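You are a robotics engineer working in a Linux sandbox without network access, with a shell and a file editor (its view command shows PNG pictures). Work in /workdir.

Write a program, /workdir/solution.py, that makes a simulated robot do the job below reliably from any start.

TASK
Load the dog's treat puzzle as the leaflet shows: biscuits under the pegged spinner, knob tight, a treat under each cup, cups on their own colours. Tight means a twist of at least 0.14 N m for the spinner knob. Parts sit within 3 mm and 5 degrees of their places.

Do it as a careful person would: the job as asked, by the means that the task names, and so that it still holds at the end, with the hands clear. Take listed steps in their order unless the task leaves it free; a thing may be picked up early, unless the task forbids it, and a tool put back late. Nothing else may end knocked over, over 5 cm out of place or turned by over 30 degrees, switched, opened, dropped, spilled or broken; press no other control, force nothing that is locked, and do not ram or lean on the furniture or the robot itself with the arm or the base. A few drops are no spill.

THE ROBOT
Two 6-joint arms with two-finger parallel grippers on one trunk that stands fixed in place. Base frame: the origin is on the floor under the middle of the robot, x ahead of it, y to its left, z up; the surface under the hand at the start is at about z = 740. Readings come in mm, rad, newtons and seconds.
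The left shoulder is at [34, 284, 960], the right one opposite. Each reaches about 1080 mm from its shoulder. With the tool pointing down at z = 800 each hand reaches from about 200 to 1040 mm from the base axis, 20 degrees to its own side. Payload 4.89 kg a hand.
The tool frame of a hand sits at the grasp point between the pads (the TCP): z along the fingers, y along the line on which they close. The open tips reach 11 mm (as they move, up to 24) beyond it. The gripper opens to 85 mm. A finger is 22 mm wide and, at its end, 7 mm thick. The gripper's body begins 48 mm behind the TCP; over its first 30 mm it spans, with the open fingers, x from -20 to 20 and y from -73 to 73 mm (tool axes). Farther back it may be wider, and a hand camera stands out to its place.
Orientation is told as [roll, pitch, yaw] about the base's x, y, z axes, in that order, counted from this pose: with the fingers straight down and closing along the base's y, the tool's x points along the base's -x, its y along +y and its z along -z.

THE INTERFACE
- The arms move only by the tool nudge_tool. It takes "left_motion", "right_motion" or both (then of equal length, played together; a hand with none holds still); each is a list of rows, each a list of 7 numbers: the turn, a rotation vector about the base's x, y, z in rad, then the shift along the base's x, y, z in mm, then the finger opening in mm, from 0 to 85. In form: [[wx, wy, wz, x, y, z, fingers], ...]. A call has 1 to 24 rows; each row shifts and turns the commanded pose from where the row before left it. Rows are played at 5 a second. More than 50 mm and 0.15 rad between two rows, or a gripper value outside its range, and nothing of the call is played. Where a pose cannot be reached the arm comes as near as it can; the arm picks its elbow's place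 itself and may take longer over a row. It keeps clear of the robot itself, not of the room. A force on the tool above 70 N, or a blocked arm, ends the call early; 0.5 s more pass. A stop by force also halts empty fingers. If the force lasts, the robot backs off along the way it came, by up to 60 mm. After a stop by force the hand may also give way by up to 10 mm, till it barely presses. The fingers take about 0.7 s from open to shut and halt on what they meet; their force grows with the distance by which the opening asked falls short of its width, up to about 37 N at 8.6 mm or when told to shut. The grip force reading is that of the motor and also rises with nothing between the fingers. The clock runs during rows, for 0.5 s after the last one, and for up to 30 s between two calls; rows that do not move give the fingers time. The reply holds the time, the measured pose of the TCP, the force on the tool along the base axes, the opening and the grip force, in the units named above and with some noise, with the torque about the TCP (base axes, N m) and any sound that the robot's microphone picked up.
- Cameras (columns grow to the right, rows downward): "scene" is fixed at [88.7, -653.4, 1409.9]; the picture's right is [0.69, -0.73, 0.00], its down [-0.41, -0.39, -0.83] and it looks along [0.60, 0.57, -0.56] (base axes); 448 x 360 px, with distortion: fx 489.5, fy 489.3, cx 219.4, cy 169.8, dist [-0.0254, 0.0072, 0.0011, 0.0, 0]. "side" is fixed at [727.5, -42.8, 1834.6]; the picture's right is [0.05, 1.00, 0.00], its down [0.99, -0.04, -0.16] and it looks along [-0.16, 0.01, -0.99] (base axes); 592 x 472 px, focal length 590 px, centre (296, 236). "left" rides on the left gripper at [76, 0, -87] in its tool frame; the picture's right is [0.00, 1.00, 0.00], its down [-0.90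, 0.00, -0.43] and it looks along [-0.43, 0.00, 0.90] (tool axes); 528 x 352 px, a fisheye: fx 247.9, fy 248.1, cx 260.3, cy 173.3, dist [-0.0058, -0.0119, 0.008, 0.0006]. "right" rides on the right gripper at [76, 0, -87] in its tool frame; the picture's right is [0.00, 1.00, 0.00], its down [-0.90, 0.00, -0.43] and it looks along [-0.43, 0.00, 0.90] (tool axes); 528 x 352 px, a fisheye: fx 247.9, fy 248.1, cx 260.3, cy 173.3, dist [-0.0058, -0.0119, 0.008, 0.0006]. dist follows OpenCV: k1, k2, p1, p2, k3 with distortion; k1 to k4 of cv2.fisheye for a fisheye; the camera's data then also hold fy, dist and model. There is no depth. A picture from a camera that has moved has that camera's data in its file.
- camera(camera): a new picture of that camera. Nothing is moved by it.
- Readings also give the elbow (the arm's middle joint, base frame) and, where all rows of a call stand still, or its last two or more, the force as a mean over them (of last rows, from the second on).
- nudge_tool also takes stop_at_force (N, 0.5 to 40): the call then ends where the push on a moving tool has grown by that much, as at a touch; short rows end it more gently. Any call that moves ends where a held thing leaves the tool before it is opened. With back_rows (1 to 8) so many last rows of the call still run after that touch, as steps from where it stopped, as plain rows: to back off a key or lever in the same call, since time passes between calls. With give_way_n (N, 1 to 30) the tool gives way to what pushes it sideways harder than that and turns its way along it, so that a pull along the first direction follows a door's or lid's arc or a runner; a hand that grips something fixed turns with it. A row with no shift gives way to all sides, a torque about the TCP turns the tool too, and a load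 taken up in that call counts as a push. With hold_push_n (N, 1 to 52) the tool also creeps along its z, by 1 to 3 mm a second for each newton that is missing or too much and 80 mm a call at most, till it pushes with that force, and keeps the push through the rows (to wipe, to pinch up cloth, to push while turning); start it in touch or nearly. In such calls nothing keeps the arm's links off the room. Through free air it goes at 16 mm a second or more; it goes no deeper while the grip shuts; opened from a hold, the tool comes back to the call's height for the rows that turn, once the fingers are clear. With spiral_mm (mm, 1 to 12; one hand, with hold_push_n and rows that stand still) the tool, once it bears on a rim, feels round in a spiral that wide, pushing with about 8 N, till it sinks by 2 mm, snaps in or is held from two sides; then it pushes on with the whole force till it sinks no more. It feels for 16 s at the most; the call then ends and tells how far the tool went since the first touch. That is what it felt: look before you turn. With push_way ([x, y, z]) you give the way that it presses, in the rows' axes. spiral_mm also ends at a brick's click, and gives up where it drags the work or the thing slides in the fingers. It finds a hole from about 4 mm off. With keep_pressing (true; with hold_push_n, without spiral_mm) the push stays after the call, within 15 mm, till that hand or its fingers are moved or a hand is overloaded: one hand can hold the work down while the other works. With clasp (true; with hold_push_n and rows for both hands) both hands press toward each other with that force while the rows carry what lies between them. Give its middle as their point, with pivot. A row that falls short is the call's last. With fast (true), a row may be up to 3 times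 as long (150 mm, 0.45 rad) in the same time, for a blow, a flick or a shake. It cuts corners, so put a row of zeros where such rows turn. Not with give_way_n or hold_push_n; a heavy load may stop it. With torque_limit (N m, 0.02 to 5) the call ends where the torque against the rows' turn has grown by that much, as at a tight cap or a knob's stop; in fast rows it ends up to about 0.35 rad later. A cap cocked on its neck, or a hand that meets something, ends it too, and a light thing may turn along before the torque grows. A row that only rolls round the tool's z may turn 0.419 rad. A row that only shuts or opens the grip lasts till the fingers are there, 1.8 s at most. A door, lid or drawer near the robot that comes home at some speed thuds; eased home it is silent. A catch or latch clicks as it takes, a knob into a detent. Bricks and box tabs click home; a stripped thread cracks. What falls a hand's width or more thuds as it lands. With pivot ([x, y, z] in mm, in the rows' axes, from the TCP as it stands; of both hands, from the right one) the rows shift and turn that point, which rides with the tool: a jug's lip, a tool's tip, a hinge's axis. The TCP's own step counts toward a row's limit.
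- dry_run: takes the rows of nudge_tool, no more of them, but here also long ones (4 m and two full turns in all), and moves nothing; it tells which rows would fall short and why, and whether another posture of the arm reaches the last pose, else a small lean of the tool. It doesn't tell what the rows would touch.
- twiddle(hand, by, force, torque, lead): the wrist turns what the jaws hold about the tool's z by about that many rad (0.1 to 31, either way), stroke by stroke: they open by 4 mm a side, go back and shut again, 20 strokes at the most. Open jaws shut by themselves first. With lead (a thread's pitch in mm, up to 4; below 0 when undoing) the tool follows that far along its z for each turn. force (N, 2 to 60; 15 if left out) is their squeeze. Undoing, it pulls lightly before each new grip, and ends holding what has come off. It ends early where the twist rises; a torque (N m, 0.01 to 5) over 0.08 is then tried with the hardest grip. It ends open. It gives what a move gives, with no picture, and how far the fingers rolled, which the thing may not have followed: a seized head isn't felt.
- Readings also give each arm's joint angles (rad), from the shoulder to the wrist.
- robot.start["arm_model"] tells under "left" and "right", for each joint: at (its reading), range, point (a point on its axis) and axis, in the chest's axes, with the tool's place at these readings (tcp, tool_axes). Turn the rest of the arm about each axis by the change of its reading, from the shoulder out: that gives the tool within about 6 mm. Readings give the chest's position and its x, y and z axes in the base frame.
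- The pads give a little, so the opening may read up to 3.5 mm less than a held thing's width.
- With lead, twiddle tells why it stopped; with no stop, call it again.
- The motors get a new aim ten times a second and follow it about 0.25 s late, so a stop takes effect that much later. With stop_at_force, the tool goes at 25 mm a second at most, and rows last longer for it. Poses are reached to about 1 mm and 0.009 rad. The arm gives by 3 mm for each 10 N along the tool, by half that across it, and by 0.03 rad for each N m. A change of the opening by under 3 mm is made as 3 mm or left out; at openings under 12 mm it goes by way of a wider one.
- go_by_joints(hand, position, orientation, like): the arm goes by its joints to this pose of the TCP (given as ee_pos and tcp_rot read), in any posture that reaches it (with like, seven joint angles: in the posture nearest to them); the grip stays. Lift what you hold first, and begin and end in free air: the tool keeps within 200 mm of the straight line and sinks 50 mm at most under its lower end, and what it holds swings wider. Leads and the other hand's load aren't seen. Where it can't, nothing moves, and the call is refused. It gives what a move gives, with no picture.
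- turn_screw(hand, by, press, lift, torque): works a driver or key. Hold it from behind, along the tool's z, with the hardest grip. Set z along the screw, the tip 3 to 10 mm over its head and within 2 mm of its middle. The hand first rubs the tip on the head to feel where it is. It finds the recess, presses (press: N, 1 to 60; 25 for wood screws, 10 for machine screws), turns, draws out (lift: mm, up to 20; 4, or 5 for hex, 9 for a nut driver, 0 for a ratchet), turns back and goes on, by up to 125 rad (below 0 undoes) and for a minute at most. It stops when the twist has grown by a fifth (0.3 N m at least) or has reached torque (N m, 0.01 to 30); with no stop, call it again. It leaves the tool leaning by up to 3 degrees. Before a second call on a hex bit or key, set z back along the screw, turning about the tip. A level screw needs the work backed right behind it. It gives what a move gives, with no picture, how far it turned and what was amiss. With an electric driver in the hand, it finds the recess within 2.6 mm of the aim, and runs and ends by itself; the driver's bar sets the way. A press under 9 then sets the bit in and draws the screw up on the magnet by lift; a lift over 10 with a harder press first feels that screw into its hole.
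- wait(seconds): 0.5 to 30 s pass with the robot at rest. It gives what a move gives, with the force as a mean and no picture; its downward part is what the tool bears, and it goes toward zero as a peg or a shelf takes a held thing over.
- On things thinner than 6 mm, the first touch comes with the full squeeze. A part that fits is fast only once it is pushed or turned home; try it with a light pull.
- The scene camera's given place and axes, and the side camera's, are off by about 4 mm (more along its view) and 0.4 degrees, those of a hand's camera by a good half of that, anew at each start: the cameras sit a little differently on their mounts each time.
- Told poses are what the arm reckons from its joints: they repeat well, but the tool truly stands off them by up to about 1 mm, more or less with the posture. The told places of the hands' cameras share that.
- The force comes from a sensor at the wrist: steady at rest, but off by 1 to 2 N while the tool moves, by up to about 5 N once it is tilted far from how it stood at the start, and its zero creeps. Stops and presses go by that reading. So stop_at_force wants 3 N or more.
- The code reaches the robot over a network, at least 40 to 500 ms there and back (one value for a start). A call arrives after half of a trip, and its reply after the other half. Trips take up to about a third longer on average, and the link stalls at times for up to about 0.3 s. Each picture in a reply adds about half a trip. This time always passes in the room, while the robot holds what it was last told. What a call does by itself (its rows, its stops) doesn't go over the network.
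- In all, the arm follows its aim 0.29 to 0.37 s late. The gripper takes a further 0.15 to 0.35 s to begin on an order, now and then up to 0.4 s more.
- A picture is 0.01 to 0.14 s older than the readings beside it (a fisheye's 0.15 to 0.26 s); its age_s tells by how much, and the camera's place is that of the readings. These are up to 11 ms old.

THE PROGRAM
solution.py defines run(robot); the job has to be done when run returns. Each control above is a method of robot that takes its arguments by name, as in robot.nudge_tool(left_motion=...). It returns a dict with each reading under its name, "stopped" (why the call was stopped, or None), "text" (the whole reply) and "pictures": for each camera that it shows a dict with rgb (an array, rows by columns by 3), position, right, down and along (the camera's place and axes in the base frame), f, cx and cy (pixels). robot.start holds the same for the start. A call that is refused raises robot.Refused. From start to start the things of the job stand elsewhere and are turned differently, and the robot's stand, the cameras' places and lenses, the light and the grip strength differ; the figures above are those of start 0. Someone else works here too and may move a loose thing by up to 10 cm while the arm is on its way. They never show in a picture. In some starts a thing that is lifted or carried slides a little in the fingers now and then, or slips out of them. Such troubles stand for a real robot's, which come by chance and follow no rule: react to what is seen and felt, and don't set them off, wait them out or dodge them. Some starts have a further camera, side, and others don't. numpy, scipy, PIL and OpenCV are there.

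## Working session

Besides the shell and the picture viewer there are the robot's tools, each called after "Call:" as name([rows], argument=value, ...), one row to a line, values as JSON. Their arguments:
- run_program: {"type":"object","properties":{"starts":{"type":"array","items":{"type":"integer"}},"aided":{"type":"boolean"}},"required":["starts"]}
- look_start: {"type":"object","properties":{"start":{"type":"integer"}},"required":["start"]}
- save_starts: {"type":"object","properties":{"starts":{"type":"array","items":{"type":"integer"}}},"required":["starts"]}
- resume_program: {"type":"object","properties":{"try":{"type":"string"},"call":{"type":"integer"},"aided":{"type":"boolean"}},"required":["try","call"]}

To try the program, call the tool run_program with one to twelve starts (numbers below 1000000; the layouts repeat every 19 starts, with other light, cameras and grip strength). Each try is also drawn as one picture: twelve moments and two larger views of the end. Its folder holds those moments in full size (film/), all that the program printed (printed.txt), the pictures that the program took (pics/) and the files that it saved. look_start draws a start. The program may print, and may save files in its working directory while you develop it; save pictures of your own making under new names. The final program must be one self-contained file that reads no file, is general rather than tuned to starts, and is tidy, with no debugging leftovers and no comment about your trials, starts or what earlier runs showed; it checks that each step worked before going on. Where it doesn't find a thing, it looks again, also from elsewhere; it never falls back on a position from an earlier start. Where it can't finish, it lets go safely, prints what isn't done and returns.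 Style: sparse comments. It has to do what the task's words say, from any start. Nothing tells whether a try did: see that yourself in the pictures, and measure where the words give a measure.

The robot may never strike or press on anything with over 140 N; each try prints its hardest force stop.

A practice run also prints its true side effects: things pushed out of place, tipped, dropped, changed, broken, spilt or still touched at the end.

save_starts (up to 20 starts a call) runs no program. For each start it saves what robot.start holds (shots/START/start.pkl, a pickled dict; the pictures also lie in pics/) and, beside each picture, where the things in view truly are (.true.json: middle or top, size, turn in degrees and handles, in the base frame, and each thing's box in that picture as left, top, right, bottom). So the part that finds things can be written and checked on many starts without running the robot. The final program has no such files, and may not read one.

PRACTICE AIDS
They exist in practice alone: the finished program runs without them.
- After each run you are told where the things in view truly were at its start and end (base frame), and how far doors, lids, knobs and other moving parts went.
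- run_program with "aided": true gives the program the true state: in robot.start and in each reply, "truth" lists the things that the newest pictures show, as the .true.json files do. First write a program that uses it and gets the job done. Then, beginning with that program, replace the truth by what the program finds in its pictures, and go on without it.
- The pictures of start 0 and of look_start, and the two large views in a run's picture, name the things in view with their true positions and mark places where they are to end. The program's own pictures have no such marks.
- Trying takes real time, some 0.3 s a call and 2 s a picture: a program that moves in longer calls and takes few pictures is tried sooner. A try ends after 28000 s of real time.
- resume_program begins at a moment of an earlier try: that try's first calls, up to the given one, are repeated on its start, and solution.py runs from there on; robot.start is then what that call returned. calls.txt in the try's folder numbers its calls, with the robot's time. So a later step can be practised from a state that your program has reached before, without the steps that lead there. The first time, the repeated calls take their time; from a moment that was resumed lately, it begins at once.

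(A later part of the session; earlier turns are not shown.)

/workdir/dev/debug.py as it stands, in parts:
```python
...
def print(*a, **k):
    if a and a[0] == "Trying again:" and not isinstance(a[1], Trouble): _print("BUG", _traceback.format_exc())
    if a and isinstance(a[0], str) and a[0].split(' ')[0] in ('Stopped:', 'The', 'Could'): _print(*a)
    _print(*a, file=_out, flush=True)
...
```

```bash
cd /workdir; cat dev/parts/e_world.py; cat dev/debug.py
```

```text
# ---------------------------------------------------------------- the scene

class Thing:
    def __init__(self, kind, T, score=1.0):
        self.kind, self.shape, self.T, self.score = kind, SHAPES[kind], T, score
        self.level = False

    @property
    def at(self):
        return self.T[:3, 3]

    def solids(self):
        return [apply(self.T, solid) for solid in self.shape.solids]


class Slot:
    """A part's place on the base, and the thing that has been put there."""

    def __init__(self, kind, local):
        self.kind, self.local, self.thing = kind, local, None


class Ground:
    """Height map of everything on the table, with three widths of safety margin."""

    CELL, ORIGIN, SIZE = 1.5, np.float32([200, -800]), (800, 1070)

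    def __init__(self, table, solids):
        plan = np.full(self.SIZE, table, np.float32)
        for solid in sorted(solids, key=lambda s: s[:, 2].max()):
            corners = np.round((solid[:, 1::-1] - self.ORIGIN[::-1]) / self.CELL).astype(np.int32)
            cv2.fillConvexPoly(plan, cv2.convexHull(corners), float(solid[:, 2].max()))
        self.maps = [plan] + [cv2.dilate(plan, cv2.getStructuringElement(cv2.MORPH_ELLIPSE, (n, n))) for n in (3, 7, 15)]

    def index(self, points):
        cell = np.clip(((points[..., :2] - self.ORIGIN) / self.CELL + 0.5).astype(np.int32), 0, np.array(self.SIZE) - 1)
        return cell[..., 0] * self.SIZE[1] + cell[..., 1]

    def depth(self, points, margins=(1,)):
        """How far each set of points must rise to be above everything, for each margin."""
        index = self.index(points)
        return [(self.maps[m].ravel()[index] - points[..., 2]).max(-1) for m in margins]


class Scene:
    """Where the mat, the base and the parts were last seen."""

    def __init__(self):
        self.base = self.mat = self.holder = self.leaflet = self.leaflet_half = None
        self.base_shape = base_shape(CUPS)
        self.table = TABLE_HEIGHT
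        self.things, self.slots = [], []

    def find_base(self, views):
        top = self.table + MAT_THICKNESS + BASE_HEIGHT
        base, score = best_rectangle(views, (140, 88), top, lambda c: likeness(c, "base"), np.arange(0, PI, 0.05))
        if score < 0.3:
            raise Trouble("the puzzle base is not in view")
        fits = [fit(self.base_shape, base @ spin(a), views, UPRIGHT, COARSE) for a in (0, PI)]
        return max(fits, key=lambda pair: pair[1])[0]

    def find_fixtures(self, views):
        """Finds the base and the mat, and balances the cameras' colours on the mat."""
        rim = np.vstack([walk(oblong(140 + d, 88 + d, -BASE_HEIGHT), 8)[0] for d in (20, 35)])
        around = apply(self.find_base(views), rim)
        for camera in {view.camera for view in views}:
            rgb = np.vstack([v.sample(v.project(around)[None])[0][v.shows(v.project(around))] for v in views if v.camera is camera])
            rgb = rgb[(norm(chroma(rgb)) < 0.08) & (rgb.min(1) > 30) & (rgb.max(1) < 245)]
            if len(rgb) > 30:
                camera.balance(rgb)
        self.base = self.find_base(views)
        self.mat, _ = best_rectangle(views, MAT_HALF, self.base[2, 3] - BASE_HEIGHT, lambda c: 1 - likeness(c, "wood"), np.arange(-PI, 0, 0.02))

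    def refine_fixtures(self, views, top):
        self.table = top - BASE_HEIGHT - MAT_THICKNESS
        self.mat = fit(SHAPES["mat"], raised(self.mat, top - BASE_HEIGHT), views, FLAT, COARSE)[0]
        guesses = [self.mat @ spin(a) @ shift(*HOLDER) for a in (0, PI)]
        self.holder = Thing("holder", *max((fit(SHAPES["holder"], T, views, (3, 3) + FLAT[2:]) for T in guesses), key=lambda p: p[1]))
        # The leaflet's frame lies just before its foot; if its outline is unclear, it gets a wide berth.
        foot = self.mat @ shift(0, LEAFLET_FOOT, -MAT_THICKNESS)
        T, score = max((fit(SHAPES["leaflet"], foot @ shift(x), views, FLAT, COARSE) for x in (-30, 0, 30)), key=lambda p: p[1])
        note("leaflet", score, (inv(foot) @ T)[:3, 3], np.degrees(heading(inv(foot) @ T)))
        self.leaflet, self.leaflet_half = (T @ shift(y=-5), 215) if score > 0.45 else (foot @ shift(y=-14), 290)

    def lay_out_slots(self, views):
        """The leaflet's steps in order; each cup's place is the collar of its colour."""
        collars = []
        for at in COLLARS:
            ring = apply(self.base, circle(14.5, 9, *at))
            collars.append(max(CUPS, key=lambda c: sum((likeness(v.sample(v.project(ring)[None]), c) * v.shows(v.project(ring))).sum() for v in views)))
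        if len(set(collars)) < len(CUPS):
            raise Trouble("the collars' colours are unclear")
        self.base_shape = base_shape(collars)
        self.slots = ([Slot("biscuit", shift(x, 0, -10) @ spin(PI / 2)) for x in WELLS]
                      + [Slot("spinner", shift(POST, 0, 7)), Slot("knob", shift(POST, 0, 26)), Slot("peg", shift(PEG_HOLE, 0, 11.3))]
                      + [Slot("treat", shift(*at, 8.5)) for at in COLLARS]
                      + [Slot(colour, shift(*at, 18)) for colour, at in zip(collars, COLLARS)])

    def seat(self, slot):
        return self.base @ slot.local

    def slot_of(self, kind):
        return next(slot for slot in self.slots if slot.kind == kind)

    def lying_in(self, slot):
        """Parts of the slot's kind that have come to lie about where it is, but are not yet checked."""
        return [t for t in self.things if t.kind == slot.kind and norm((t.at - self.seat(slot)[:3, 3]) * (1, 1, 0.6)) < 10]

    def placed(self):
        return [slot.thing for slot in self.slots if slot.thing]

    def move_base(self, T):
        for thing in self.placed():
            thing.T = T @ inv(self.base) @ thing.T
        self.base = T

    def refit_base(self, views, covers=()):
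        """Corrects the base's pose from nearby views; false if it is not where it was."""
        covers = [*covers, *(solid for thing in self.placed() for solid in thing.solids())]
        T, score = fit(self.base_shape, self.base, views, (30, 30, 0.5) + FLAT[3:], (8, 4, 2, 1.5), covers=covers)
        note("base", score, (inv(self.base) @ T)[:3, 3], np.degrees(heading(inv(self.base) @ T)))
        if score > 0.55:
            self.move_base(T)
        return score > 0.55

    def floor(self, points):
        """Height of the table, mat or base under points."""
        on_mat = (abs(apply(inv(self.mat), points)[..., :2]) < MAT_HALF).all(-1)
        on_base = (abs(apply(inv(self.base), points)[..., :2]) < (140, 88)).all(-1)
        return np.where(on_base, self.table + MAT_THICKNESS + BASE_HEIGHT, self.table + MAT_THICKNESS * on_mat)

    def ground(self, without=None, loose=True):
        solids = [apply(self.mat, SHAPES["mat"].points)] + [apply(raised(self.base, self.table + MAT_THICKNESS + BASE_HEIGHT), s) for s in self.base_shape.solids]
        for thing in self.things * loose + self.placed() + [self.holder]:
            if thing and thing is not without:
                solids += thing.solids()
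        for back in range(0, 128, 2):
            solids.append(apply(self.leaflet, lattice([-self.leaflet_half, self.leaflet_half], [back, 215], [LEAFLET_SLOPE * back + 5])))
        return Ground(self.table, solids)

    def printed(self, eye, ray):
        """Whether a line of sight ends on or behind the leaflet."""
        near, far = apply(inv(self.leaflet), [eye, eye + ray])
        normal = np.array([0, LEAFLET_SLOPE, -1])
        x, _, z = near - (far - near) * (near @ normal) / ((far - near) @ normal)
        return abs(x) < self.leaflet_half + 10 and 25 < z < near[2]

    def sightings(self, kind, view):
        """Rays of the patches in a view that could be a loose part of this kind, with their places."""
        least, most = SILHOUETTES[kind]
        found = []
        for ray, solid_angle, cut in view.blobs(kind, 3 if view.eye[2] - self.table > 300 else 5):
            if ray[2] > -0.45:
                continue
            at = view.eye + ray * (self.table + 20 - view.eye[2]) / ray[2]
            x, y, _ = apply(inv(self.mat), [at])[0]
            area = solid_angle * norm(at - view.eye) ** 2
            if self.printed(view.eye, ray) or abs(x) > MAT_HALF[0] + 250 or not -MAT_HALF[1] - 80 < y < MAT_HALF[1] + 250:
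                continue
            # Over the base, a part may lie high up on others and look larger.
            high = view.eye + ray * (self.table + 85 - view.eye[2]) / ray[2]
            over_base = (abs(apply(inv(self.base), [high])[0, :2]) < (160, 108)).all()
            if least * (0.3 if cut else 0.5) < area and solid_angle * norm((high if over_base else at) - view.eye) ** 2 < 1.6 * most:
                taken = [thing.at for thing in self.placed() if thing.kind == kind] + [self.holder.at]
                if kind == "knob":
                    taken.append(apply(self.base, [(POST, 0, 14)])[0])
                if kind == "biscuit" or kind in CUPS and area < 1.3 * least:
                    taken += list(apply(self.base, [(*collar, 5) for collar in COLLARS]))
                if all(norm(np.cross(point - view.eye, ray)) > 9 for point in taken):
                    found.append((view, ray, at, cut))
        return found

    def candidates(self, kind, views, known):
        """Known parts seen again, and points where another seems to be with the views that show it best."""
        left = sorted((s for view in views for s in self.sightings(kind, view)), key=lambda s: (s[3], norm(s[2] - s[0].eye)))
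        reach = 40 if kind == "spinner" else 14
        again, new = [], []
        for thing in known:
            middle = thing.at + 8 * (kind == "peg") * thing.T[:3, 2]
            others = [s for s in left if norm(np.cross(middle - s[0].eye, s[1])) > (1.5 * reach if s[3] else 0.6 * reach)]
            again += [thing] * (len(others) < len(left))
            left = others
        while left:
            group, (view, ray, at, cut) = [left[0]], left[0]
            line = view.eye + np.outer((self.table + np.arange(5, 100, 3) - view.eye[2]) / ray[2], ray)
            for other in views:
                gaps = [(norm(np.cross(line - other.eye, s[1])).min(), i) for i, s in enumerate(left) if s[0] is other]
                if other is not view and gaps and min(gaps)[0] < reach:
                    group.append(left[min(gaps)[1]])
            left = [s for s in left if not any(s is member for member in group)]
            across = [(np.eye(3) - np.outer(s[1], s[1])) * (0.1 if s[3] else 1) for s in group]
            at = np.linalg.solve(sum(across) + 0.005 * np.eye(3), sum(A @ s[0].eye for A, s in zip(across, group)) + 0.005 * at)
            showing = sorted((v for v in views if v.shows(v.project(at + circle(6, 0, n=6))).all()), key=lambda v: norm(v.eye - at))
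            if len(showing) > cut:
                new.append((at, showing[:3]))
        return again, new

    def identify(self, kind, at, views):
        ground = self.ground(loose=False)

        def unrest(points):
            return max(np.percentile(self.floor(points) - points[:, 2], 98), -ground.depth(points, (0,))[0] - 1)

        T, score = recognise(kind, at, views, unrest)
        if kind in REVERSIBLE and T[2, 2] < 0:
            T = T @ OVER
        note("  seen", kind, T[:3, 3], T[2, 2], score)
        return Thing(kind, T, score)

    def update(self, views, wanted=None):
        """Brings the list of loose parts up to date with what the views show."""
        seen = []
        for kind in {slot.kind: None for slot in self.slots if not slot.thing}:
            again, new = self.candidates(kind, views, [t for t in self.things if t.kind == kind and t is not wanted])
            seen += again + [self.identify(kind, *candidate) for candidate in new]
        seen = [thing for thing in seen if thing.score > 0.42 and -5 < thing.at[2] - self.table < 115]
        seen.sort(key=lambda thing: -thing.score - thing.shape.core / 100)
        for thing in self.things:
            ring = thing.at + circle(25, 0, n=8)
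            plain = sum(v.shows(v.project(ring)).all() and unit(v.eye - thing.at)[2] > 0.75 for v in views)
            if thing is not wanted and plain < 2:
                seen.append(thing)
        self.things = []
        for thing in seen:
            others = self.things + [t for t in self.placed() if t.kind != "treat" or thing.kind not in CUPS] + [self.holder]
            apart = all(norm(thing.at - t.at) > 0.85 * (thing.shape.core + t.shape.core) for t in others)
            if apart and sum(t.kind == thing.kind for t in others) <= COUNTS[thing.kind]:
                self.things.append(thing)

    def settle(self, thing):
        """Sets a part that stands flat on the mat or the table to that surface's known height."""
        floors = self.floor(apply(thing.T, thing.shape.points))
        z = floors.max() - thing.shape.points[:, 2].min()
        if thing.T[2, 2] > np.cos(0.17 if np.ptp(floors) == 0 else 0.06) and abs(thing.at[2] - z) < 3.5:
            thing.T, thing.level = pose((*thing.at[:2], z), (0, 0, heading(thing.T))), True


# ================= development overlay (not part of the final program)
import time as _time, pickle as _pickle, traceback as _traceback
np.set_printoptions(suppress=True, precision=2, linewidth=200)
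_run = run
_out = open('notes.txt', 'w')
_print = print
def print(*a, **k):
    if a and a[0] == "Trying again:" and not isinstance(a[1], Trouble): _print("BUG", _traceback.format_exc())
    if a and isinstance(a[0], str) and a[0].split(' ')[0] in ('Stopped:', 'The', 'Could'): _print(*a)
    _print(*a, file=_out, flush=True)
class _Spy:
    def __init__(s, robot):
        s.r, s.start, s.Refused, s.log, s.last, s.npic = robot, robot.start, robot.Refused, [], {}, 0
    def __getattr__(s, name):
        def f(**kw):
            t0 = _time.time(); o = getattr(s.r, name)(**kw)
            rec = {k: v for k, v in o.items() if k not in ('pictures',)}
            rec['pictures'] = {c: dict(p, rgb=cv2.imencode('.webp', p['rgb'], [cv2.IMWRITE_WEBP_QUALITY, 101])[1]) for c, p in o.get('pictures', {}).items()}
            rec['real'] = (t0, _time.time(), _time.process_time())
            s.log.append((name, kw, rec))
            if name == 'camera':
                s.npic += 1
                ch = []
                for t in o.get('truth', []):
                    if 'centre' not in t or 'leaflet' in t['name']: continue
                    key = (t['name'], tuple(t['centre']), t['yaw'], t['tilt'])
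                    if key not in s.last:
                        s.last[key] = 1; ch.append(f"{t['name'].split()[0] if 'cup' in t['name'] else t['name'].split()[-1]} {[int(c) for c in t['centre']]} y{t['yaw']:.0f} t{t['tilt']}")
                print(f'  [pic {s.npic} call {len(s.log)} {kw["camera"]}]', '; '.join(ch))
            return o
        return f
def run(robot):
    spy = _Spy(robot)
    try: _run(spy)
    except Exception: print('Stopped: CRASH', _traceback.format_exc())
    st = {k: v for k, v in robot.start.items() if k != 'pictures'}
    _pickle.dump((st, spy.log), open('log.pkl', 'wb'))
    _print('calls', len(spy.log), 'pics', spy.npic)
```

```bash
cd /workdir; sed -n 70,205p dev/parts/g_job.py
```

```text
        return views

    def calibrate(self, arm):
        """Feels the height of the base, then corrects the camera's mount on views of it."""
        scene = self.scene
        spots = [tool_pose(at + tip_reach(0) * UP, 0) for at in apply(scene.base, lattice([-120, -40, 50], [-60, 60], [0]))]
        crowding = self.planner().rise(np.array(spots), hand_points(0, 0))[2]
        spot = spots[np.argmin(arm.strain(np.array(spots)) + crowding)]
        arm.opening = 0.0
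        self.travel(arm, shift(z=14) @ spot)
        if arm.feel(shift(z=-12) @ spot, step=2) < 1:
            raise Trouble("the base is not where it was seen")
        top = arm.T[2, 3] - tip_reach(0) + 0.2
        arm.go(shift(z=40) @ spot)
        arm.opening = OPEN
        views = []
        for yaw, lean, distance, ahead in ((0, 0.45, 230, 0.2), (1.3, 0.3, 200, 0.2), (0, -0.15, 215, 0.45), (-1.3, 0.3, 200, 0.2)):
            T = arm.within_reach(arm.view_pose(scene.base[:3, 3], yaw, lean, distance, ahead))
            self.travel(arm, shift(z=max(self.planner().headroom(T[None], hand_points(OPEN, OPEN))[0], 0)) @ T)
            views.append(arm.look())
        base, score = fit(scene.base_shape, raised(scene.base, top), views, FLAT, (10, 6, 3, 2, 1.5, 1.5), calibrate=True)
        note("calibrated", arm.name, top, score, base[:3, 3], arm.camera.mount[:3], 1000 * arm.camera.mount[3:])
        if score < 0.5:
            raise Trouble("the base does not look as expected")
        scene.base = base
        return views

    def prepare(self):
        scene = self.scene
        for sweep in range(3):
            try:
                views = self.survey(sweep)
                scene.find_fixtures(views)
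                scene.refine_fixtures(views, scene.base[2, 3])
                near = [view for arm in reversed(self.arms) for view in self.calibrate(arm)]
                scene.refine_fixtures(views + near, scene.base[2, 3])
                scene.lay_out_slots(near)
                return scene.update(views)
            except MISHAPS as trouble:
                print("Looking again:", trouble)
                scene.holder = None
        raise Hopeless("the puzzle base was not found")

    def relocate_base(self):
        scene = self.scene
        scene.move_base(raised(scene.find_base(self.survey(self.attempt % 4)), scene.base[2, 3]))
        raise Trouble("the base was not where it had been")

    def locate(self, slot, skip):
        """Finds a loose part for the slot and takes a close look at it."""
        scene, seat, sweep = self.scene, self.scene.seat(slot)[:3, 3], 0
        for _ in range(10):
            spoken_for = [thing for other in scene.slots if other is not slot for thing in scene.lying_in(other)]
            known = [thing for thing in scene.things if thing.kind == slot.kind and thing not in spoken_for]
            known.sort(key=lambda thing: (thing.score < 0.55, norm(thing.at - seat)))
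            if not known:
                if sweep == 4:
                    raise Hopeless(f"no {slot.kind} was found")
                scene.update(self.survey(sweep))
                sweep += 1
                continue
            wanted = known[0 if norm(known[0].at - seat) < 40 else skip % len(known)]
            scene.update(self.close_up(wanted.at, wanted), wanted)
            for thing in scene.things:
                if thing.kind == slot.kind and thing not in known and norm(thing.at - wanted.at) < 30 and thing.score > 0.5:
                    scene.settle(thing)
                    return thing
        raise Trouble(f"no clear view of the {slot.kind}")

    # -------- handling

    def reach_for(self, thing, move):
        """Takes a last look at a part from above it and puts the open fingers around it."""
        arm, back = move.arm, retreat(thing.T @ move.grip)
        arm.opening = move.width + APPROACH_PLAY
        self.travel(arm, shift(*50 * back) @ thing.T @ move.grip)
        T, score = fit(thing.shape, thing.T, [arm.look()], (5, 5, 0.02, 2e-4, 2e-4, 0.1), (8, 5, 3, 2, 1.5))
        note("pregrasp", thing.kind, score, T[:3, 3] - thing.at, np.degrees(rotvec(T @ inv(thing.T))[2]))
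        if score < 0.4 or norm(T[:3, 3] - thing.at) > 6:
            raise Trouble(f"the {thing.kind} has moved")
        if thing.kind not in BONES and thing.T[2, 2] > 0.99:
            T = shift(*T[:3, 3] - thing.at) @ thing.T
        thing.T = T
        target = T @ move.grip
        arm.go(shift(*25 * back) @ target)
        if arm.feel(target, 4, 2) > 2:
            raise Trouble(f"the fingers met something beside the {thing.kind}")
        arm.trim(target)

    def pick(self, thing, move):
        """Takes a part up; food is gripped as lightly as will lift it."""
        arm, soft = move.arm, thing.kind in SOFT
        for squeeze in SQUEEZES.get(thing.kind, (5.0,)):
            self.reach_for(thing, move)
            there = arm.grip(move.width, squeeze)
            note("grip", thing.kind, squeeze, arm.read("grip_width"), (inv(thing.T @ move.grip) @ arm.T)[:3, 3], arm.read("grasp_force"))
            if not there or not soft and arm.read("grasp_force") < 8:
                raise Trouble(f"the {thing.kind} is not between the fingers")
            self.scene.things.remove(thing)
            # Closing the fingers centres the part between them.
            arm.held, arm.hold = thing, inv(arm.T) @ thing.T
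            arm.hold[1, 3] = inv(move.grip)[1, 3]
            self.lift(arm)
            if not soft or self.came_along(arm):
                return
            arm.held = None
            self.scene.things.append(thing)
        raise Trouble(f"the {thing.kind} stays behind")

    def came_along(self, arm):
        thing, view = arm.held, arm.look()
        left, taken = (fit(thing.shape, T, [view], (1, 1, 1, 0.02, 0.02, 0.02), (4, 2, 1.5))[1] for T in (thing.T, arm.T @ arm.hold))
        note("along", thing.kind, left, taken, arm.read("grasp_force"))
        return left < max(taken, 0.4)

    def lift(self, arm):
        kind = arm.held.kind
        if arm.feel(shift(*22 * retreat(arm.T)) @ arm.T, 10) > 10:
            if norm(arm.read("contact_force")) > 6:
                self.release(arm)
            raise Trouble(f"the {kind} did not come up")

    def holds(self, arm, view):
        """Corrects where the part sits between the fingers; a part that is gone is taken to lie below."""
        thing, tool = arm.held, arm.T
        start = tool @ arm.hold
        slack = (2, 0.5, 0.3, 0.005, 0.005, 0.005) if thing.level else (2, 0.5, 0.6, 0.01, 0.04, 0.01)
        T, score = fit(thing.shape, start, [view], slack, (6, 4, 2, 1.5), tool[:3, :3])
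        note("hold", thing.kind, score, (inv(tool) @ T)[:3, 3] - arm.hold[:3, 3], np.degrees(rotvec(inv(tool) @ T @ inv(arm.hold))), arm.read("grasp_force"))
        starts = [shift(*dz * tool[:3, 2]) @ start for dz in (0, 6)]
        slid, better = max((fit(thing.shape, S, [view], (3, 0.5, 6, 0.01, 0.2, 0.03), COARSE, tool[:3, :3]) for S in starts), key=lambda pair: pair[1])
        note("wide", thing.kind, better, (inv(tool) @ slid)[:3, 3] - arm.hold[:3, 3], np.degrees(rotvec(inv(tool) @ slid @ inv(arm.hold))))
        in_sight = score > 0.45 or better > 0.45 and norm(slid[:3, 3] - start[:3, 3]) < 14
        if arm.read("grasp_force") < 6 and not (thing.kind in SOFT and in_sight):
            thing.T = shift(z=self.scene.ground().depth(apply(start, thing.shape.skin))[0]) @ start
            self.scene.things.append(thing)
```

```bash
cd /workdir; for s in 2009 2041 2072; do echo == $s; grep -nE 'treat' runs/035_start$s/notes.txt | grep -v seen | cut -c1-220 | tail -40; done
```

```text
== 2009
200:  [pic 64 call 218 right] treat [718, -119, 814] y-122 t0
201:hold treat 0.94 [-0.12 -0.48  0.04] [ 0.01 -0.01  0.  ] 1.5
202:wide treat 0.94 [-0.29 -0.44  0.33] [ 0.02 -2.67  0.05]
204:ease treat [0.51 0.57 0.24] [ 0.7 -0.5 -0.9] 1.6
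205:  [pic 65 call 225 right] treat [690, -188, 784] y-123 t0
208:seated treat 0.92 [ 0.08 -0.23 -1.68] [-0.11  0.08  4.38]
209:off treat [ 0.37 -0.15] 2.79 0.0
214:move treat right 10.3 relay 20 False [ 0.   17.45 16.95] [-0.   -0.72 -0.7 ]
216:pregrasp treat 0.91 [-0.52 -0.25 -0.  ] -0.47
217:grip treat 0.8 19.6 [ 0.08  0.11 -0.26] 1.7
218:  [pic 70 call 239 right] treat [597, -483, 771] y-1 t90
219:along treat 0.28 0.58 1.5
220:  [pic 71 call 241 right] treat [667, -446, 781] y-1 t2
221:hold treat 0.88 [ 0.97 -0.23  0.32] [-0.01  1.99  0.01] 1.5
222:wide treat 0.97 [-1.46 -0.46  4.07] [ 0.02 -0.59 -0.2 ]
223:  [pic 72 call 247 right] treat [668, -447, 756] y-3 t0
227:move treat right 4.01 direct 20 True [ 0.    0.   24.32] [ 0.  0. -1.]
229:pregrasp treat 0.96 [-0.44 -0.36  0.  ] -0.21
230:grip treat 0.8 19.6 [ 0.48 -0.04  0.29] 1.0
231:  [pic 75 call 258 right] treat [668, -447, 778] y-3 t0
232:along treat 0.0 0.97 0.8
233:  [pic 76 call 260 right] treat [663, -119, 815] y28 t1
234:hold treat 0.85 [0.53 0.16 0.07] [-0.   -0.01 -0.  ] 1.1
235:wide treat 0.86 [-1.32  0.21  3.39] [-0.01 -4.21 -0.02]
237:ease treat [-0.92  0.01 -0.04] [ 0.3 -0.6 -0.6] 0.1
238:  [pic 77 call 267 right] treat [633, -187, 784] y27 t0
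241:seated treat 0.83 [-1.13 -1.96 -1.73] [-0.4  -0.12  4.03]
242:off treat [-1.26 -1.93] 27.12 0.0
243:Trying again: no way to get at the treat
247:seated treat 0.82 [-1.77 -2.69  1.52] [0.19 0.35 4.28]
248:off treat [-1.44 -2.28] 1.94 0.0
249:Trying again: no way to get at the treat
253:seated treat 0.81 [-1.26 -1.81 -0.85] [-0.02 -0.01  3.5 ]
254:off treat [-1.47 -1.84] 13.81 0.0
255:Trying again: no way to get at the treat
259:seated treat 0.82 [-1.18 -1.96 -1.33] [-0.08  0.12 -2.08]
260:off treat [-1.25 -2.13] 8.63 0.0
261:Trying again: no way to get at the treat
265:seated treat 0.81 [-0.95 -1.83 -2.07] [-0.02 -0.14  1.07]
266:off treat [-1.27 -1.86] 7.09 0.0
== 2041
202:ease treat [-0.35  0.16 -0.3 ] [ 1.1 -0.4  0.3] 0.6
203:  [pic 63 call 209 right] treat [700, -68, 784] y102 t0
206:seated treat 0.81 [ 0.17 -0.47 -0.83] [ 0.07 -0.64 -4.08]
207:off treat [ 0.01 -0.43] -2.28 0.0
211:move treat right 3.88 direct 20 True [ 0.    0.   24.32] [ 0.  0. -1.]
213:pregrasp treat 0.92 [-0.34 -0.49 -0.  ] -0.04
214:grip treat 0.8 19.5 [-0.32  0.14  0.09] 0.8
215:  [pic 68 call 223 right] treat [885, -365, 778] y144 t0
216:along treat 0.0 0.97 1.1
217:  [pic 69 call 225 right] treat [758, -54, 815] y174 t0
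218:hold treat 0.84 [ 0.09 -0.46  0.09] [ 0.01 -0.01 -0.  ] 0.5
219:wide treat 0.89 [-0.75 -0.34  1.67] [ 0.05 -3.77 -0.03]
221:ease treat [-0.18 -0.7   0.26] [0.9 0.3 0.1] 0.7
222:  [pic 70 call 231 right] treat [696, -15, 784] y174 t0
225:seated treat 0.83 [-0.51  0.58 -1.34] [-0.22  0.06 -0.92]
226:off treat [-0.66  0.86] -13.79 0.0
227:Trying again: no way to get at the treat
231:seated treat 0.86 [-0.56  0.65 -1.22] [-0.07  0.12 -3.4 ]
232:off treat [-0.53  0.78] -3.73 0.0
236:move treat right 3.95 direct 20 True [ 0.    0.   24.32] [ 0.  0. -1.]
238:pregrasp treat 0.84 [-0.15  0.2  -0.  ] 0.12
239:grip treat 0.8 19.9 [ 0.42  0.32 -0.51] 0.9
240:  [pic 77 call 250 right] treat [883, -419, 778] y9 t0
241:along treat 0.0 0.93 0.1
242:  [pic 78 call 252 right] treat [752, 1, 815] y43 t0
243:hold treat 0.73 [-0.32 -0.4   0.09] [ 0.01 -0.01 -0.  ] 0.9
244:wide treat 0.7 [-2.57 -0.42  4.38] [ -0.04 -10.48  -0.13]
246:ease treat [-0.35 -0.27  0.07] [ 0.5 -0.1 -0.5] 0.6
247:  [pic 79 call 259 right] treat [689, 43, 784] y43 t0
250:seated treat 0.86 [ 0.55 -1.31 -1.26] [ 0.05 -0.29  1.61]
251:off treat [ 0.49 -1.37] 0.43 0.0
252:Trying again: no way to get at the treat
256:seated treat 0.82 [ 0.4  -1.15 -0.97] [0.24 0.04 3.23]
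257:off treat [ 0.67 -1.14] 0.94 0.0
258:Trying again: no way to get at the treat
262:seated treat 0.85 [ 0.43 -1.27 -1.44] [-0.02 -0.19 -1.17]
263:off treat [ 0.39 -1.45] 3.67 0.0
264:Trying again: no way to get at the treat
268:seated treat 0.76 [ 0.51 -1.18 -0.72] [0.36 0.4  2.78]
269:off treat [ 0.57 -1.16] 1.59 0.0
== 2072
256:along treat 0.0 0.91 1.3
257:  [pic 75 call 256 right] treat [817, 103, 815] y50 t0
258:hold treat 0.59 [-0.03  0.02  0.05] [-0.    0.01  0.  ] 1.3
259:wide treat 0.97 [-1.78  0.12  2.94] [-0.01  4.38  0.03]
261:ease treat [ 0.29 -0.22 -0.59] [ 0.8 -1.2 -0.3] 1.4
262:  [pic 76 call 264 left] treat [839, 35, 784] y48 t0
265:seated treat 0.76 [-0.04  1.43  0.62] [ 0.19 -0.26  6.3 ]
266:off treat [0.03 1.49] 9.73 0.0
268:  [pic 78 call 275 left] treat [838, 35, 784] y48 t0
271:seated treat 0.82 [-0.03  0.24 -0.58] [-0.03 -0.37  2.39]
272:off treat [-0.07  0.18] -14.0 0.0
282:move treat right 4.47 direct 20 True [-3.63  0.   24.05] [ 0.15  0.   -0.99]
284:pregrasp treat 0.95 [-0.55  0.07 -0.  ] -0.29
285:grip treat 0.8 19.5 [0.05 0.42 0.3 ] 1.0
286:  [pic 83 call 291 right] treat [946, -228, 778] y114 t0
287:along treat 0.0 0.91 0.9
288:  [pic 84 call 293 right] treat [809, 105, 815] y134 t0
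289:hold treat 0.59 [-0.39  0.18  0.08] [-0.  0. -0.] 0.8
290:wide treat 0.98 [-2.72  0.13  3.65] [-0.    1.18 -0.01]
292:Trying again: the treat has slid in the fingers
293:  [pic 85 call 294 right] treat [809, 104, 815] y134 t0
294:hold treat 0.95 [-0.01 -0.17 -0.15] [ 0.01 -0.13 -0.  ] 0.8
295:wide treat 0.96 [-0.09 -0.25  0.1 ] [ 0.01  0.8  -0.01]
296:  [pic 86 call 296 right] treat [751, -84, 784] y132 t1
297:hold treat 0.97 [ 0.59  0.28 -0.22] [-0.   -0.31 -0.  ] 1.2
298:wide treat 0.98 [ 1.05  0.3  -0.84] [-0.01 -1.08  0.01]
299:  [pic 87 call 302 right] treat [752, -84, 756] y130 t0
302:seated treat 0.0 [-0. -0.  0.] [-0. -0.  0.]
307:move treat left 4.56 direct 20 True [ 0.    0.   24.32] [ 0.  0. -1.]
309:pregrasp treat 0.97 [0.65 0.3  0.  ] 0.03
310:grip treat 0.8 19.5 [ 0.25  0.63 -0.52] 1.3
311:  [pic 92 call 318 left] treat [753, -83, 778] y130 t0
312:along treat 0.0 0.99 1.0
313:  [pic 93 call 320 left] treat [842, 81, 815] y161 t0
314:hold treat 0.99 [ 0.35  0.44 -0.  ] [-0. -0.  0.] 2.3
315:wide treat 0.99 [ 0.5   0.44 -0.17] [-0.01 -1.56  0.  ]
317:ease treat [-0.13 -0.04 -0.48] [ 0.  -0.1  0.8] 1.4
318:  [pic 94 call 327 left] treat [782, 32, 784] y162 t0
321:seated treat 0.93 [ 0.83 -0.52 -0.96] [-0.42  0.16  5.77]
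322:off treat [ 0.75 -0.5 ] -9.22 0.0
```

```bash
cd /workdir; for s in 2009 2041 2072 2045 2099; do echo == $s; grep -E '^calibrated' runs/035_start$s/notes.txt | cut -c1-150; grep -E '^base ' runs/035_start$s/notes.txt | python -c "
import sys,re
z=0;out=[]
for l in sys.stdin:
    v=[float(x) for x in re.findall(r'-?\d+\.?\d*',l)]
    if v[0]>0.55: z+=v[3]
    out.append(round(z,1))
print(out)"; done; sed -n 1,60p dev/t39.py
```

```text
== 2009
calibrated right 775.36 0.86 [688.98 -90.35 775.36] [-0.06 -0.78 -4.42] [-2.54  4.46 -0.69]
calibrated left 775.96 0.9 [689.36 -90.26 775.96] [ 2.38  1.4  -1.21] [-0.69 -2.3   4.01]
[0.1, 0.3, 0.2, 0.3, -0.8, -0.8, -0.1, -0.0, 0.0, -0.1, -0.5, -0.9, -0.5, -0.6, -0.7, -0.5, -0.7, -0.1, -0.3, -1.0, -0.4, -1.1, -0.6, -1.3, -0.6, -0.4, -1.2, -0.9, -1.1, -0.7, -1.0]
== 2041
calibrated right 775.56 0.87 [790.99  -3.13 775.56] [ 0.72  1.08 -3.05] [-1.92  4.1   2.67]
calibrated left 776.06 0.83 [792.05  -4.02 776.07] [ 0.59  1.18 -2.19] [ 0.79 -0.42 -0.78]
[0.1, 0.2, 0.1, 0.2, 0.4, 0.2, 0.1, 0.4, 0.1, -0.1, -0.3, -0.5, -0.5, -0.4, -0.4, -0.5, -0.6, -0.4, -0.7, -0.6, -0.7, -0.5, -0.1, -0.5, -0.5, -0.6, -0.3, -0.7, -0.6, -0.5]
== 2072
calibrated right 775.36 0.89 [835.8  132.43 775.36] [ 1.22 -0.99 -0.68] [-3.31 -0.5   3.92]
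calibrated left 776.26 0.88 [835.59 133.26 776.26] [-0.85 -0.49 -0.78] [-5.76  2.27 -4.07]
[0.0, 0.3, 0.4, -0.2, -0.1, -0.0, 0.2, 0.0, 0.7, -0.8, 0.2, 0.2, 0.2, -0.8, -0.6, -0.1, 0.4, 0.4, 0.0, -0.0, -0.1, -1.2, 0.2, -0.0, -0.3, 0.0, -0.4, -0.1, -0.1, -1.0, -0.2, -0.4]
== 2045
calibrated right 775.66 0.88 [689.24  10.07 775.66] [-1.92 -0.96 -4.17] [-1.41  1.87 -3.74]
calibrated left 776.16 0.88 [689.45   9.34 776.16] [ 2.27 -4.65  4.08] [ 0.15  7.57 -1.05]
[0.3, 0.1, -0.1, 0.6, 0.0, 0.1, -0.2, 0.3, -0.4, 0.2, -0.1, 0.3, 0.0, 0.3, 0.2, -0.1, -0.3, -0.6, 0.3, -0.4, -0.1, -0.1, -0.2, -0.5, -0.5, -0.4, -0.5, -0.1, -0.6]
== 2099
calibrated right 777.16 0.81 [796.85  26.42 777.16] [1.24 0.35 2.2 ] [ 0.    2.51 -1.98]
calibrated left 775.96 0.82 [796.43  25.85 775.96] [ 1.17  0.11 -4.83] [ 0.07  1.18 -0.34]
[0.1, 0.3, 0.4, -0.1, -0.2, -0.2, -0.2, 0.1, -0.3, 0.2, -0.4, 1.6, 1.5, 1.3, 1.5, 1.3, 1.5, 1.4, 1.5, 0.6, 0.9, 1.3, 0.7, 0.2, 0.5, 0.7, 1.0]
import re,glob,numpy as np,pickle,sys
from scipy.spatial.transform import Rotation
np.set_printoptions(precision=1,suppress=True,linewidth=200)
num=lambda s: np.array([float(x) for x in re.findall(r'-?\d+\.?\d*',s)])
R=[]
for r in sorted(glob.glob('/workdir/runs/'+sys.argv[1]+'_*')):
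    L=open(r+'/notes.txt').read().split('\n')
    for i,l in enumerate(L):
        if not l.startswith('off treat'): continue
        back=L[max(i-22,0):i][::-1]; g=lambda p:next((x for x in back if x.startswith(p)),None)
        if not(g('ease treat') and g('move treat') and g('hold treat')): continue
        j=back.index(g('ease treat')); b2=[x for x in back[:j] if x.startswith('base')]
        if len(b2)!=1: continue
        off=num(l)[:2]; ease=num(g('ease treat')); db=num(b2[0]); hold=num(g('hold treat')); mv=num(g('move treat')); wide=num(g('wide treat'))
        st,log=None,None
        yaw=-np.pi/2 if 'y90' not in L[0].split(';')[0] else np.pi/2
        Rb=np.array([[np.cos(yaw),-np.sin(yaw)],[np.sin(yaw),np.cos(yaw)]])
        dbase=Rb@(db[1:3]+np.radians(db[4])*np.array([0,98]))
        o=Rb@off; rest=o-ease[:2]+dbase
        R.append([*o,*ease[:2],*dbase,*rest])
        if np.linalg.norm(o)>1.6: print(r[-2:],g('move treat').split()[2][0],'off',o,'ease',ease[:3],'dbase',dbase,'rest',rest,'hold',hold[:4],'wide',wide[1:6],'grip',mv[2:])
R=np.array(R); np.set_printoptions(precision=2); print(len(R),'mean',R.mean(0),'sd',R.std(0)); print(np.percentile(np.linalg.norm(R[:,:2],axis=1),[50,90,100]))
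```

```bash
cd /workdir; cat dev/parts/c_vision.py
```

```text
# ---------------------------------------------------------------- vision

def chroma(rgb):
    return -np.diff(rgb) / (rgb.sum(-1, keepdims=True) + 10)


def likeness(rgb, colour):
    """0 to 1: how well pixels match a colour, in shade or in glare."""
    pale, deep, spread = map(np.float32, COLOURS[colour])
    if colour in GLARE:
        pale = pale + (np.float32(GLARE[colour]) - pale) * np.clip((rgb.max(-1, keepdims=True) - 215) / 30, 0, 1)
    offset, way = chroma(rgb) - pale, deep - pale
    along = np.clip((offset * way).sum(-1) / (way * way).sum(-1), 0, 1)
    return 0.5 ** (norm(offset - along[..., None] * way) / (spread + 1 / (rgb.sum(-1) + 30))) ** 4


class Camera:
    """What is learnt about a hand camera: its mount's error, its offset from the arm's readings, its colours."""

    def __init__(self):
        self.mount, self.gain = np.zeros(6), np.ones(3, np.float32)
        self.offset, self.pictures = np.zeros(3), 0

    def balance(self, greys):
        self.gain /= np.median((greys + 1) / (greys + 1).mean(1, keepdims=True), 0)


class View:
    """One fisheye picture, with the pixels that the hand's own fingers hide."""

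    def __init__(self, picture, camera, tool, opening):
        self.camera = camera
        camera.pictures += 1
        camera.offset += (picture["position"] - apply(tool, [LENS])[0] - camera.offset) / camera.pictures
        self.rgb = np.array(picture["rgb"], np.float32)
        self.rgb += np.maximum(self.rgb - 190, 0) ** 2 / 130  # undoes the squeezing of highlights
        axes = np.array([picture[k] for k in ("right", "down", "along")]).T
        self.told = pose(picture["position"], Rotation.from_matrix(axes).as_rotvec())
        self.focal = np.array([picture["f"], picture["fy"]])
        self.centre = np.array([picture["cx"], picture["cy"]]) + 0.3
        self.lens = [*picture["dist"][::-1], 1]
        rows, columns = np.indices(self.rgb.shape[:2])
        self.blind = (np.hypot(columns - self.centre[0], rows - self.centre[1]) > 255).astype(np.uint8)
        fingers = self.stencil([apply(tool, block) for block in finger_blocks(opening)], 1 if camera.mount.any() else 9)
        if camera.pictures == 1:  # the grey fingers give a first colour balance
            camera.balance(self.rgb[cv2.erode(fingers, np.ones((35, 35), np.uint8)) > self.blind])
        self.blind[:2] = self.blind[-55:] = 1
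        self.blind |= fingers

    @property
    def T(self):
        return shift(*-self.camera.offset) @ self.told @ pose(self.camera.mount[:3], self.camera.mount[3:])

    @property
    def eye(self):
        return self.T[:3, 3]

    def pixels(self, Q):
        r = np.hypot(Q[..., 0], Q[..., 1]) + 1e-9
        t = np.arctan2(r, Q[..., 2])
        return self.centre + self.focal * Q[..., :2] * (t * np.polyval(self.lens, t * t) / r)[..., None]

    def project(self, points):
        return self.pixels(apply(inv(self.T), points))

    def ray(self, pixel):
        m = (pixel - self.centre) / self.focal
        t = norm(m)
        for _ in range(4):
            t = norm(m) / np.polyval(self.lens, t * t)
        return self.T[:3, :3] @ np.r_[unit(m) * np.sin(t), np.cos(t)]

    def sample(self, grid):
        grid = grid.astype(np.float32)
        return np.maximum(cv2.remap(self.rgb, grid[..., 0], grid[..., 1], cv2.INTER_CUBIC), 0) * self.camera.gain

    def stencil(self, solids, grow):
        mask = np.zeros(self.rgb.shape[:2], np.uint8)
        for solid in solids:
            cv2.fillConvexPoly(mask, cv2.convexHull(self.project(solid).round().astype(np.int32)), 1)
        return cv2.dilate(mask, np.ones((2 * grow + 1,) * 2, np.uint8))

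    def shows(self, pixels, blind=None):
        blind = self.blind if blind is None else blind
        at = np.clip(pixels.round().astype(int), 0, np.array(blind.shape[::-1]) - 1)
        return blind[at[..., 1], at[..., 0]] == 0

    def blobs(self, colour, scale):
        """Patches of a colour as (ray, solid angle, cut off); scale is the least width in px."""
        rgb = cv2.blur(self.rgb, (2, 2)) * self.camera.gain
        mask = ((likeness(rgb, colour) > 0.5) & (self.blind == 0)).astype(np.uint8)
        kernel = cv2.getStructuringElement(cv2.MORPH_ELLIPSE, (scale, scale))
        if colour in CUPS or colour in ("spinner", "knob"):
            mask = ndimage.binary_fill_holes(cv2.morphologyEx(mask, cv2.MORPH_CLOSE, kernel)).astype(np.uint8)
        count, labels, stats, middles = cv2.connectedComponentsWithStats(cv2.morphologyEx(mask, cv2.MORPH_OPEN, kernel))
        cut = set(labels[cv2.dilate(self.blind, np.ones((5, 5), np.uint8)) > 0])
        return [(self.ray(middles[k] - 0.5), stats[k, 4] / self.focal.prod(), k in cut)
                for k in range(1, count) if stats[k, 4] > 25]


def walk(loop, step):
    """Evenly spaced points along a closed loop, with their directions."""
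    edges = np.roll(loop, -1, 0) - loop
    run = np.r_[0, np.cumsum(norm(edges))]
    n = max(int(run[-1] / step), 16)
    s = (np.arange(n) + 0.5) * run[-1] / n
    k = np.searchsorted(run, s) - 1
    return loop[k] + unit(edges[k]) * (s - run[k])[:, None], unit(edges[k])


def outline(shape, eye):
    """The shape's visible contour points and directions, with the index of their solid or mark."""
    ahead = unit(unit(shape.points - eye).mean(0))
    right = unit(np.cross(ahead, np.eye(3)[np.argmin(abs(ahead))]))
    plane = np.array([right, np.cross(ahead, right)]).T

    def flat(P):
        return (P - eye) @ plane / np.maximum((P - eye) @ ahead, 1)[:, None]

    loops = [s[cv2.convexHull(np.float32(1000 * flat(s)), returnPoints=False)[:, 0]] for s in shape.solids]
    hulls = [flat(loop) for loop in loops]
    solids = len(loops)
    loops += [loop[::-1] if eye[2] > loop[0, 2] else loop for loop, _ in shape.marks]
    points, ways = zip(*[walk(loop, shape.step) for loop in loops])
    part = np.concatenate([np.full(len(p), i) for i, p in enumerate(points)])
    points, ways = np.vstack(points), np.vstack(ways)
    marked = part >= solids
    keep = ~marked | ((eye[2] - points[:, 2]) * np.sign(points[:, 2] + 0.01) > 0.35 * norm(eye - points))
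    keep &= ~(shape.slab & (points[:, 2] < -1))  # a slab's side faces take on the colour of the light
    seen = flat(points)
    for i in range(shape.slab, solids):
        edge = unit(np.roll(hulls[i], -1, 0) - hulls[i])
        inward = np.c_[-edge[:, 1], edge[:, 0]]
        covered = (seen @ inward.T - (hulls[i] * inward).sum(1)).min(1) > -0.005
        keep &= ~(covered & (part != i) & (~marked | shape.slab))
    return points[keep], ways[keep], part[keep]


def find_edges(view, shape, T, reach, blind, ground):
    """Looks across the projected outline for the true edge; gives points, normals, pixels, quality."""
    C = inv(view.T) @ T
    points, ways, part = outline(shape, inv(C)[:3, 3])
    at = view.pixels(apply(C, points))
    way = unit(view.pixels(apply(C, points + 0.1 * ways)) - at)
    normal = np.c_[way[:, 1], -way[:, 0]]
    shown = view.shows(at, blind) & view.shows(at + 2 * normal, blind) & view.shows(at - 2 * normal, blind)
    if ground:
        shown &= ground.depth(apply(T, points)[:, None], (0,))[0] < 4
    points, part, at, normal = points[shown], part[shown], at[shown], normal[shown]
    if not len(at):
        return points, normal, at, np.zeros(0)
    t = np.arange(-reach - 3, reach + 3.1, 0.5)
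    rgb = view.sample(at[:, None] + t[:, None] * normal[:, None])

    def fall(signal):
        total = np.cumsum(signal, 1)
        return ((total[:, 5:-5] - total[:, :-10]) - (total[:, 10:] - total[:, 5:-5])) / 5

    step = np.zeros((len(at), len(t) - 10))
    for i in np.unique(part):
        own = rgb[part == i]
        if i < len(shape.solids):
            step[part == i] = fall(likeness(own, shape.colours[i]))
        else:
            around = likeness(own, shape.colours[0])[:, 10:]
            step[part == i] = np.clip(2.5 * shape.marks[i - len(shape.solids)][1] * fall(np.log(own.sum(-1) + 20)), 0, 1) * around
    t = t[5:-5] + 0.25
    slope = norm(rgb[:, 7:-3] - rgb[:, 4:-6]) + 1e-6
    n = np.arange(len(at))
    k = (np.clip(step, 0, 1) ** 2 * np.sqrt(slope) * np.exp(-0.3 * (t / reach) ** 2))[:, 1:-1].argmax(1) + 1
    quality = np.clip(step[n, k], 0, 1)
    for _ in range(2):
        k = np.clip(k + (slope[n, k + 1] > slope[n, k]) - (slope[n, k - 1] > slope[n, k]), 1, len(t) - 2)
    a, b, c = slope[n, k - 1], slope[n, k], slope[n, k + 1]
    offset = t[k] + np.clip(0.25 * (a - c) / np.minimum(a - 2 * b + c, -1e-6), -0.5, 0.5)
    return points, normal, at + offset[:, None] * normal, np.clip(2.5 * quality - 0.4, 0, 1)


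FREE = (30, 30, 10, 0.4, 0.4, 0.6)
FLAT = (30, 30, 0.02, 2e-4, 2e-4, 0.6)
UPRIGHT = (30, 30, 20, 2e-4, 2e-4, 0.6)
COARSE, FINE = (12, 8, 5, 3, 2, 1.5), (5, 3, 2, 1.5)
MOUNT_SLACK = np.array([3, 3, 3, 0.005, 0.005, 0.005])


def fit(shape, T, views, slack=FREE, reaches=FINE, axes=np.eye(3), covers=(), ground=None, calibrate=False):
    """Moves a shape onto its outlines in the views; returns the pose and the share of outline matched.

    slack limits the shift and turn along the given axes; covers and ground hide parts of the shape.
    With calibrate, the mount of the views' camera is corrected too.
    """
    blinds = [view.blind | view.stencil(covers, 2) if len(covers) else view.blind for view in views]
    start, move, mount = T, np.zeros(6), views[0].camera.mount
    stiff = 1 / np.r_[slack, MOUNT_SLACK if calibrate else []] ** 2
    score = 0.0
    for reach in reaches:
        found = [find_edges(view, shape, T, reach, blind, ground) for view, blind in zip(views, blinds)]
        quality = np.concatenate([edges[3] for edges in found])
        if quality.sum() < 8:
            return T, 0.0
        for _ in range(3):
            J, miss = [], []
            for view, (points, normal, target, _) in zip(views, found):
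                C, P = view.T, apply(T, points)
                Q = apply(inv(C), P)
                here = view.pixels(Q)
                g = ((view.pixels(Q + 0.01 * np.eye(3)[:, None]) - here) * normal).sum(-1).T / 0.01
                world = g @ C[:3, :3].T
                J.append(np.c_[world @ axes, np.cross(P - T[:3, 3], world) @ axes, -g, -np.cross(Q, g)])
                miss.append(((here - target) * normal).sum(1))
            J, miss = np.vstack(J)[:, :len(stiff)], np.concatenate(miss)
            weight = quality / (1 + (miss / (0.35 * reach)) ** 2) / max(0.5 * reach, 1) ** 2
            state = np.r_[move, mount][:len(stiff)]
            change = -np.linalg.solve(J.T * weight @ J + np.diag(stiff), J.T @ (weight * miss) + stiff * state)
            move += change[:6]
            if calibrate:
                mount += change[6:]
            T = pose(start[:3, 3] + axes @ move[:3], axes @ move[3:]) @ shift(*-start[:3, 3]) @ start
        score = float(np.mean(quality * np.exp(-0.5 * (miss / 0.9) ** 2)))
    return T, score


@lru_cache(None)
def paw_print(degrees):
    x, y, _ = apply(spin(-np.radians(degrees)), PAW_GRID[5:-5, 5:-5]).T
    inside = np.max([(1 - np.hypot((x - a) / ra, (y - b) / rb)) * ra for a, b, ra, rb in PAW], 0)
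    return np.float32(np.clip(inside.T + 0.5, 0, 1))


def read_paw(T, views):
    """Turns a cup's pose so that the toes of its paw print point along y; also tells how clear it is."""
    tops = []
    for view in views:
        grid = view.project(apply(T, PAW_GRID))
        if unit(view.eye - T[:3, 3]) @ T[:3, 2] > 0.35 and view.shows(grid[10:-10, 10:-10]).all():
            tops.append(view.sample(grid).min(-1))
    if not tops:
        return T, 0.0

    def match(degrees):
        scores = [cv2.matchTemplate(top, paw_print(degrees % 360), cv2.TM_CCOEFF_NORMED).max() for top in tops]
        return np.mean(sorted(scores)[-2:])

    rough = max(range(0, 360, 8), key=match)
    degrees = max(range(rough - 6, rough + 7), key=match)
    return T @ spin(np.radians(degrees)), match(degrees)


def blank(points, views):
    """Whether a face is evenly bright, without a hole in it."""
    shades = [view.sample(view.project(points)[None]).sum(-1) for view in views if view.shows(view.project(points)).all()]
    return not shades or np.median([shade.min() / (shade.max() + 1) for shade in shades]) > 0.6


def best_rectangle(views, half, z, value, turns):
    """Pose of the level rectangle with high values inside and low ones around, from a plan view."""
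    cell, origin = 4.0, np.array([300.0, -700.0])
    x, y = origin[:, None, None] + cell * np.indices((230, 350))
    total, count = np.zeros(x.shape), np.zeros(x.shape)
    for view in views:
        grid = view.project(np.stack([x, y, 0 * x + z], -1))
        weight = view.shows(grid) / np.hypot(np.hypot(x - view.eye[0], y - view.eye[1]), 300) ** 4 * 1e10
        total += weight * value(view.sample(grid))
        count += weight
    plan = np.float32(total / (count + 0.02))
    size = np.round(2 * np.array(half[::-1]) / cell).astype(int) | 1
    best = (-np.inf, None)
    for turn in turns:
        M = cv2.getRotationMatrix2D((175, 115), -np.degrees(turn), 1) + [[0, 0, 35], [0, 0, 95]]
        turned = cv2.warpAffine(plan, M, (420, 420))
        inner, outer = (cv2.boxFilter(turned, -1, tuple(map(int, s)), normalize=False) for s in (size, size + 10))
        score = inner / size.prod() - (outer - inner) / ((size + 10).prod() - size.prod())
        row, column = np.unravel_index(score.argmax(), score.shape)
        if score.max() > best[0]:
            at = origin + cell * (cv2.invertAffineTransform(M) @ [column, row, 1])[::-1]
            best = (score.max(), pose((*at, z), (0, 0, turn)))
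    return best[1], best[0]


def rests(kind):
    """The ways in which a part can lie on a flat surface."""
    side = pose(turn=(PI / 2, 0, 0))
    if kind == "spinner":
        return [spin(k * PI / 5) for k in range(5)]
    if kind == "biscuit":
        return [spin(k * PI / 4) @ T for T in (np.eye(4), side) for k in range(4)]
    if kind == "treat":
        return [np.eye(4)] + [spin(k * PI / 4) @ side for k in range(4)]
    return [np.eye(4), OVER] + [spin(k * PI / 3) @ side for k in range(6)]


def recognise(kind, at, views, unrest):
    """Best pose of a part near a point, out of all the ways it can lie; unrest tells how far it sinks or floats."""
    shape = SHAPES[kind]

    def judged(T, score):
        doubt = 0.03 * np.clip(unrest(apply(T, shape.points)) - 2, 0, 5) + 0.04 * (abs(T[2, 2]) < 0.7)
        if kind in CUPS:
            T, paw = read_paw(T, views)
            doubt += 0.15 * (paw < 0.7) + 0.1 * (paw < 0.7 and T[2, 2] > 0.7)
        elif kind == "knob":
            doubt += 0.25 * (T[2, 2] > 0.7 and not blank(apply(T, KNOB_TOP), views))
        elif kind == "peg":
            doubt += 0.06 * (T[2, 2] < -0.7)
        return T, score - doubt

    tried = []
    for rest in rests(kind):
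        tried.append(judged(*fit(shape, shift(*at) @ rest, views, FREE, (10, 6, 3, 2))))
        if tried[-1][1] > 0.8 and kind != "treat":
            break
    tried.sort(key=lambda pair: -pair[1])
    return max((judged(*fit(shape, T, views)) for T, _ in tried[:3]), key=lambda pair: pair[1])
```

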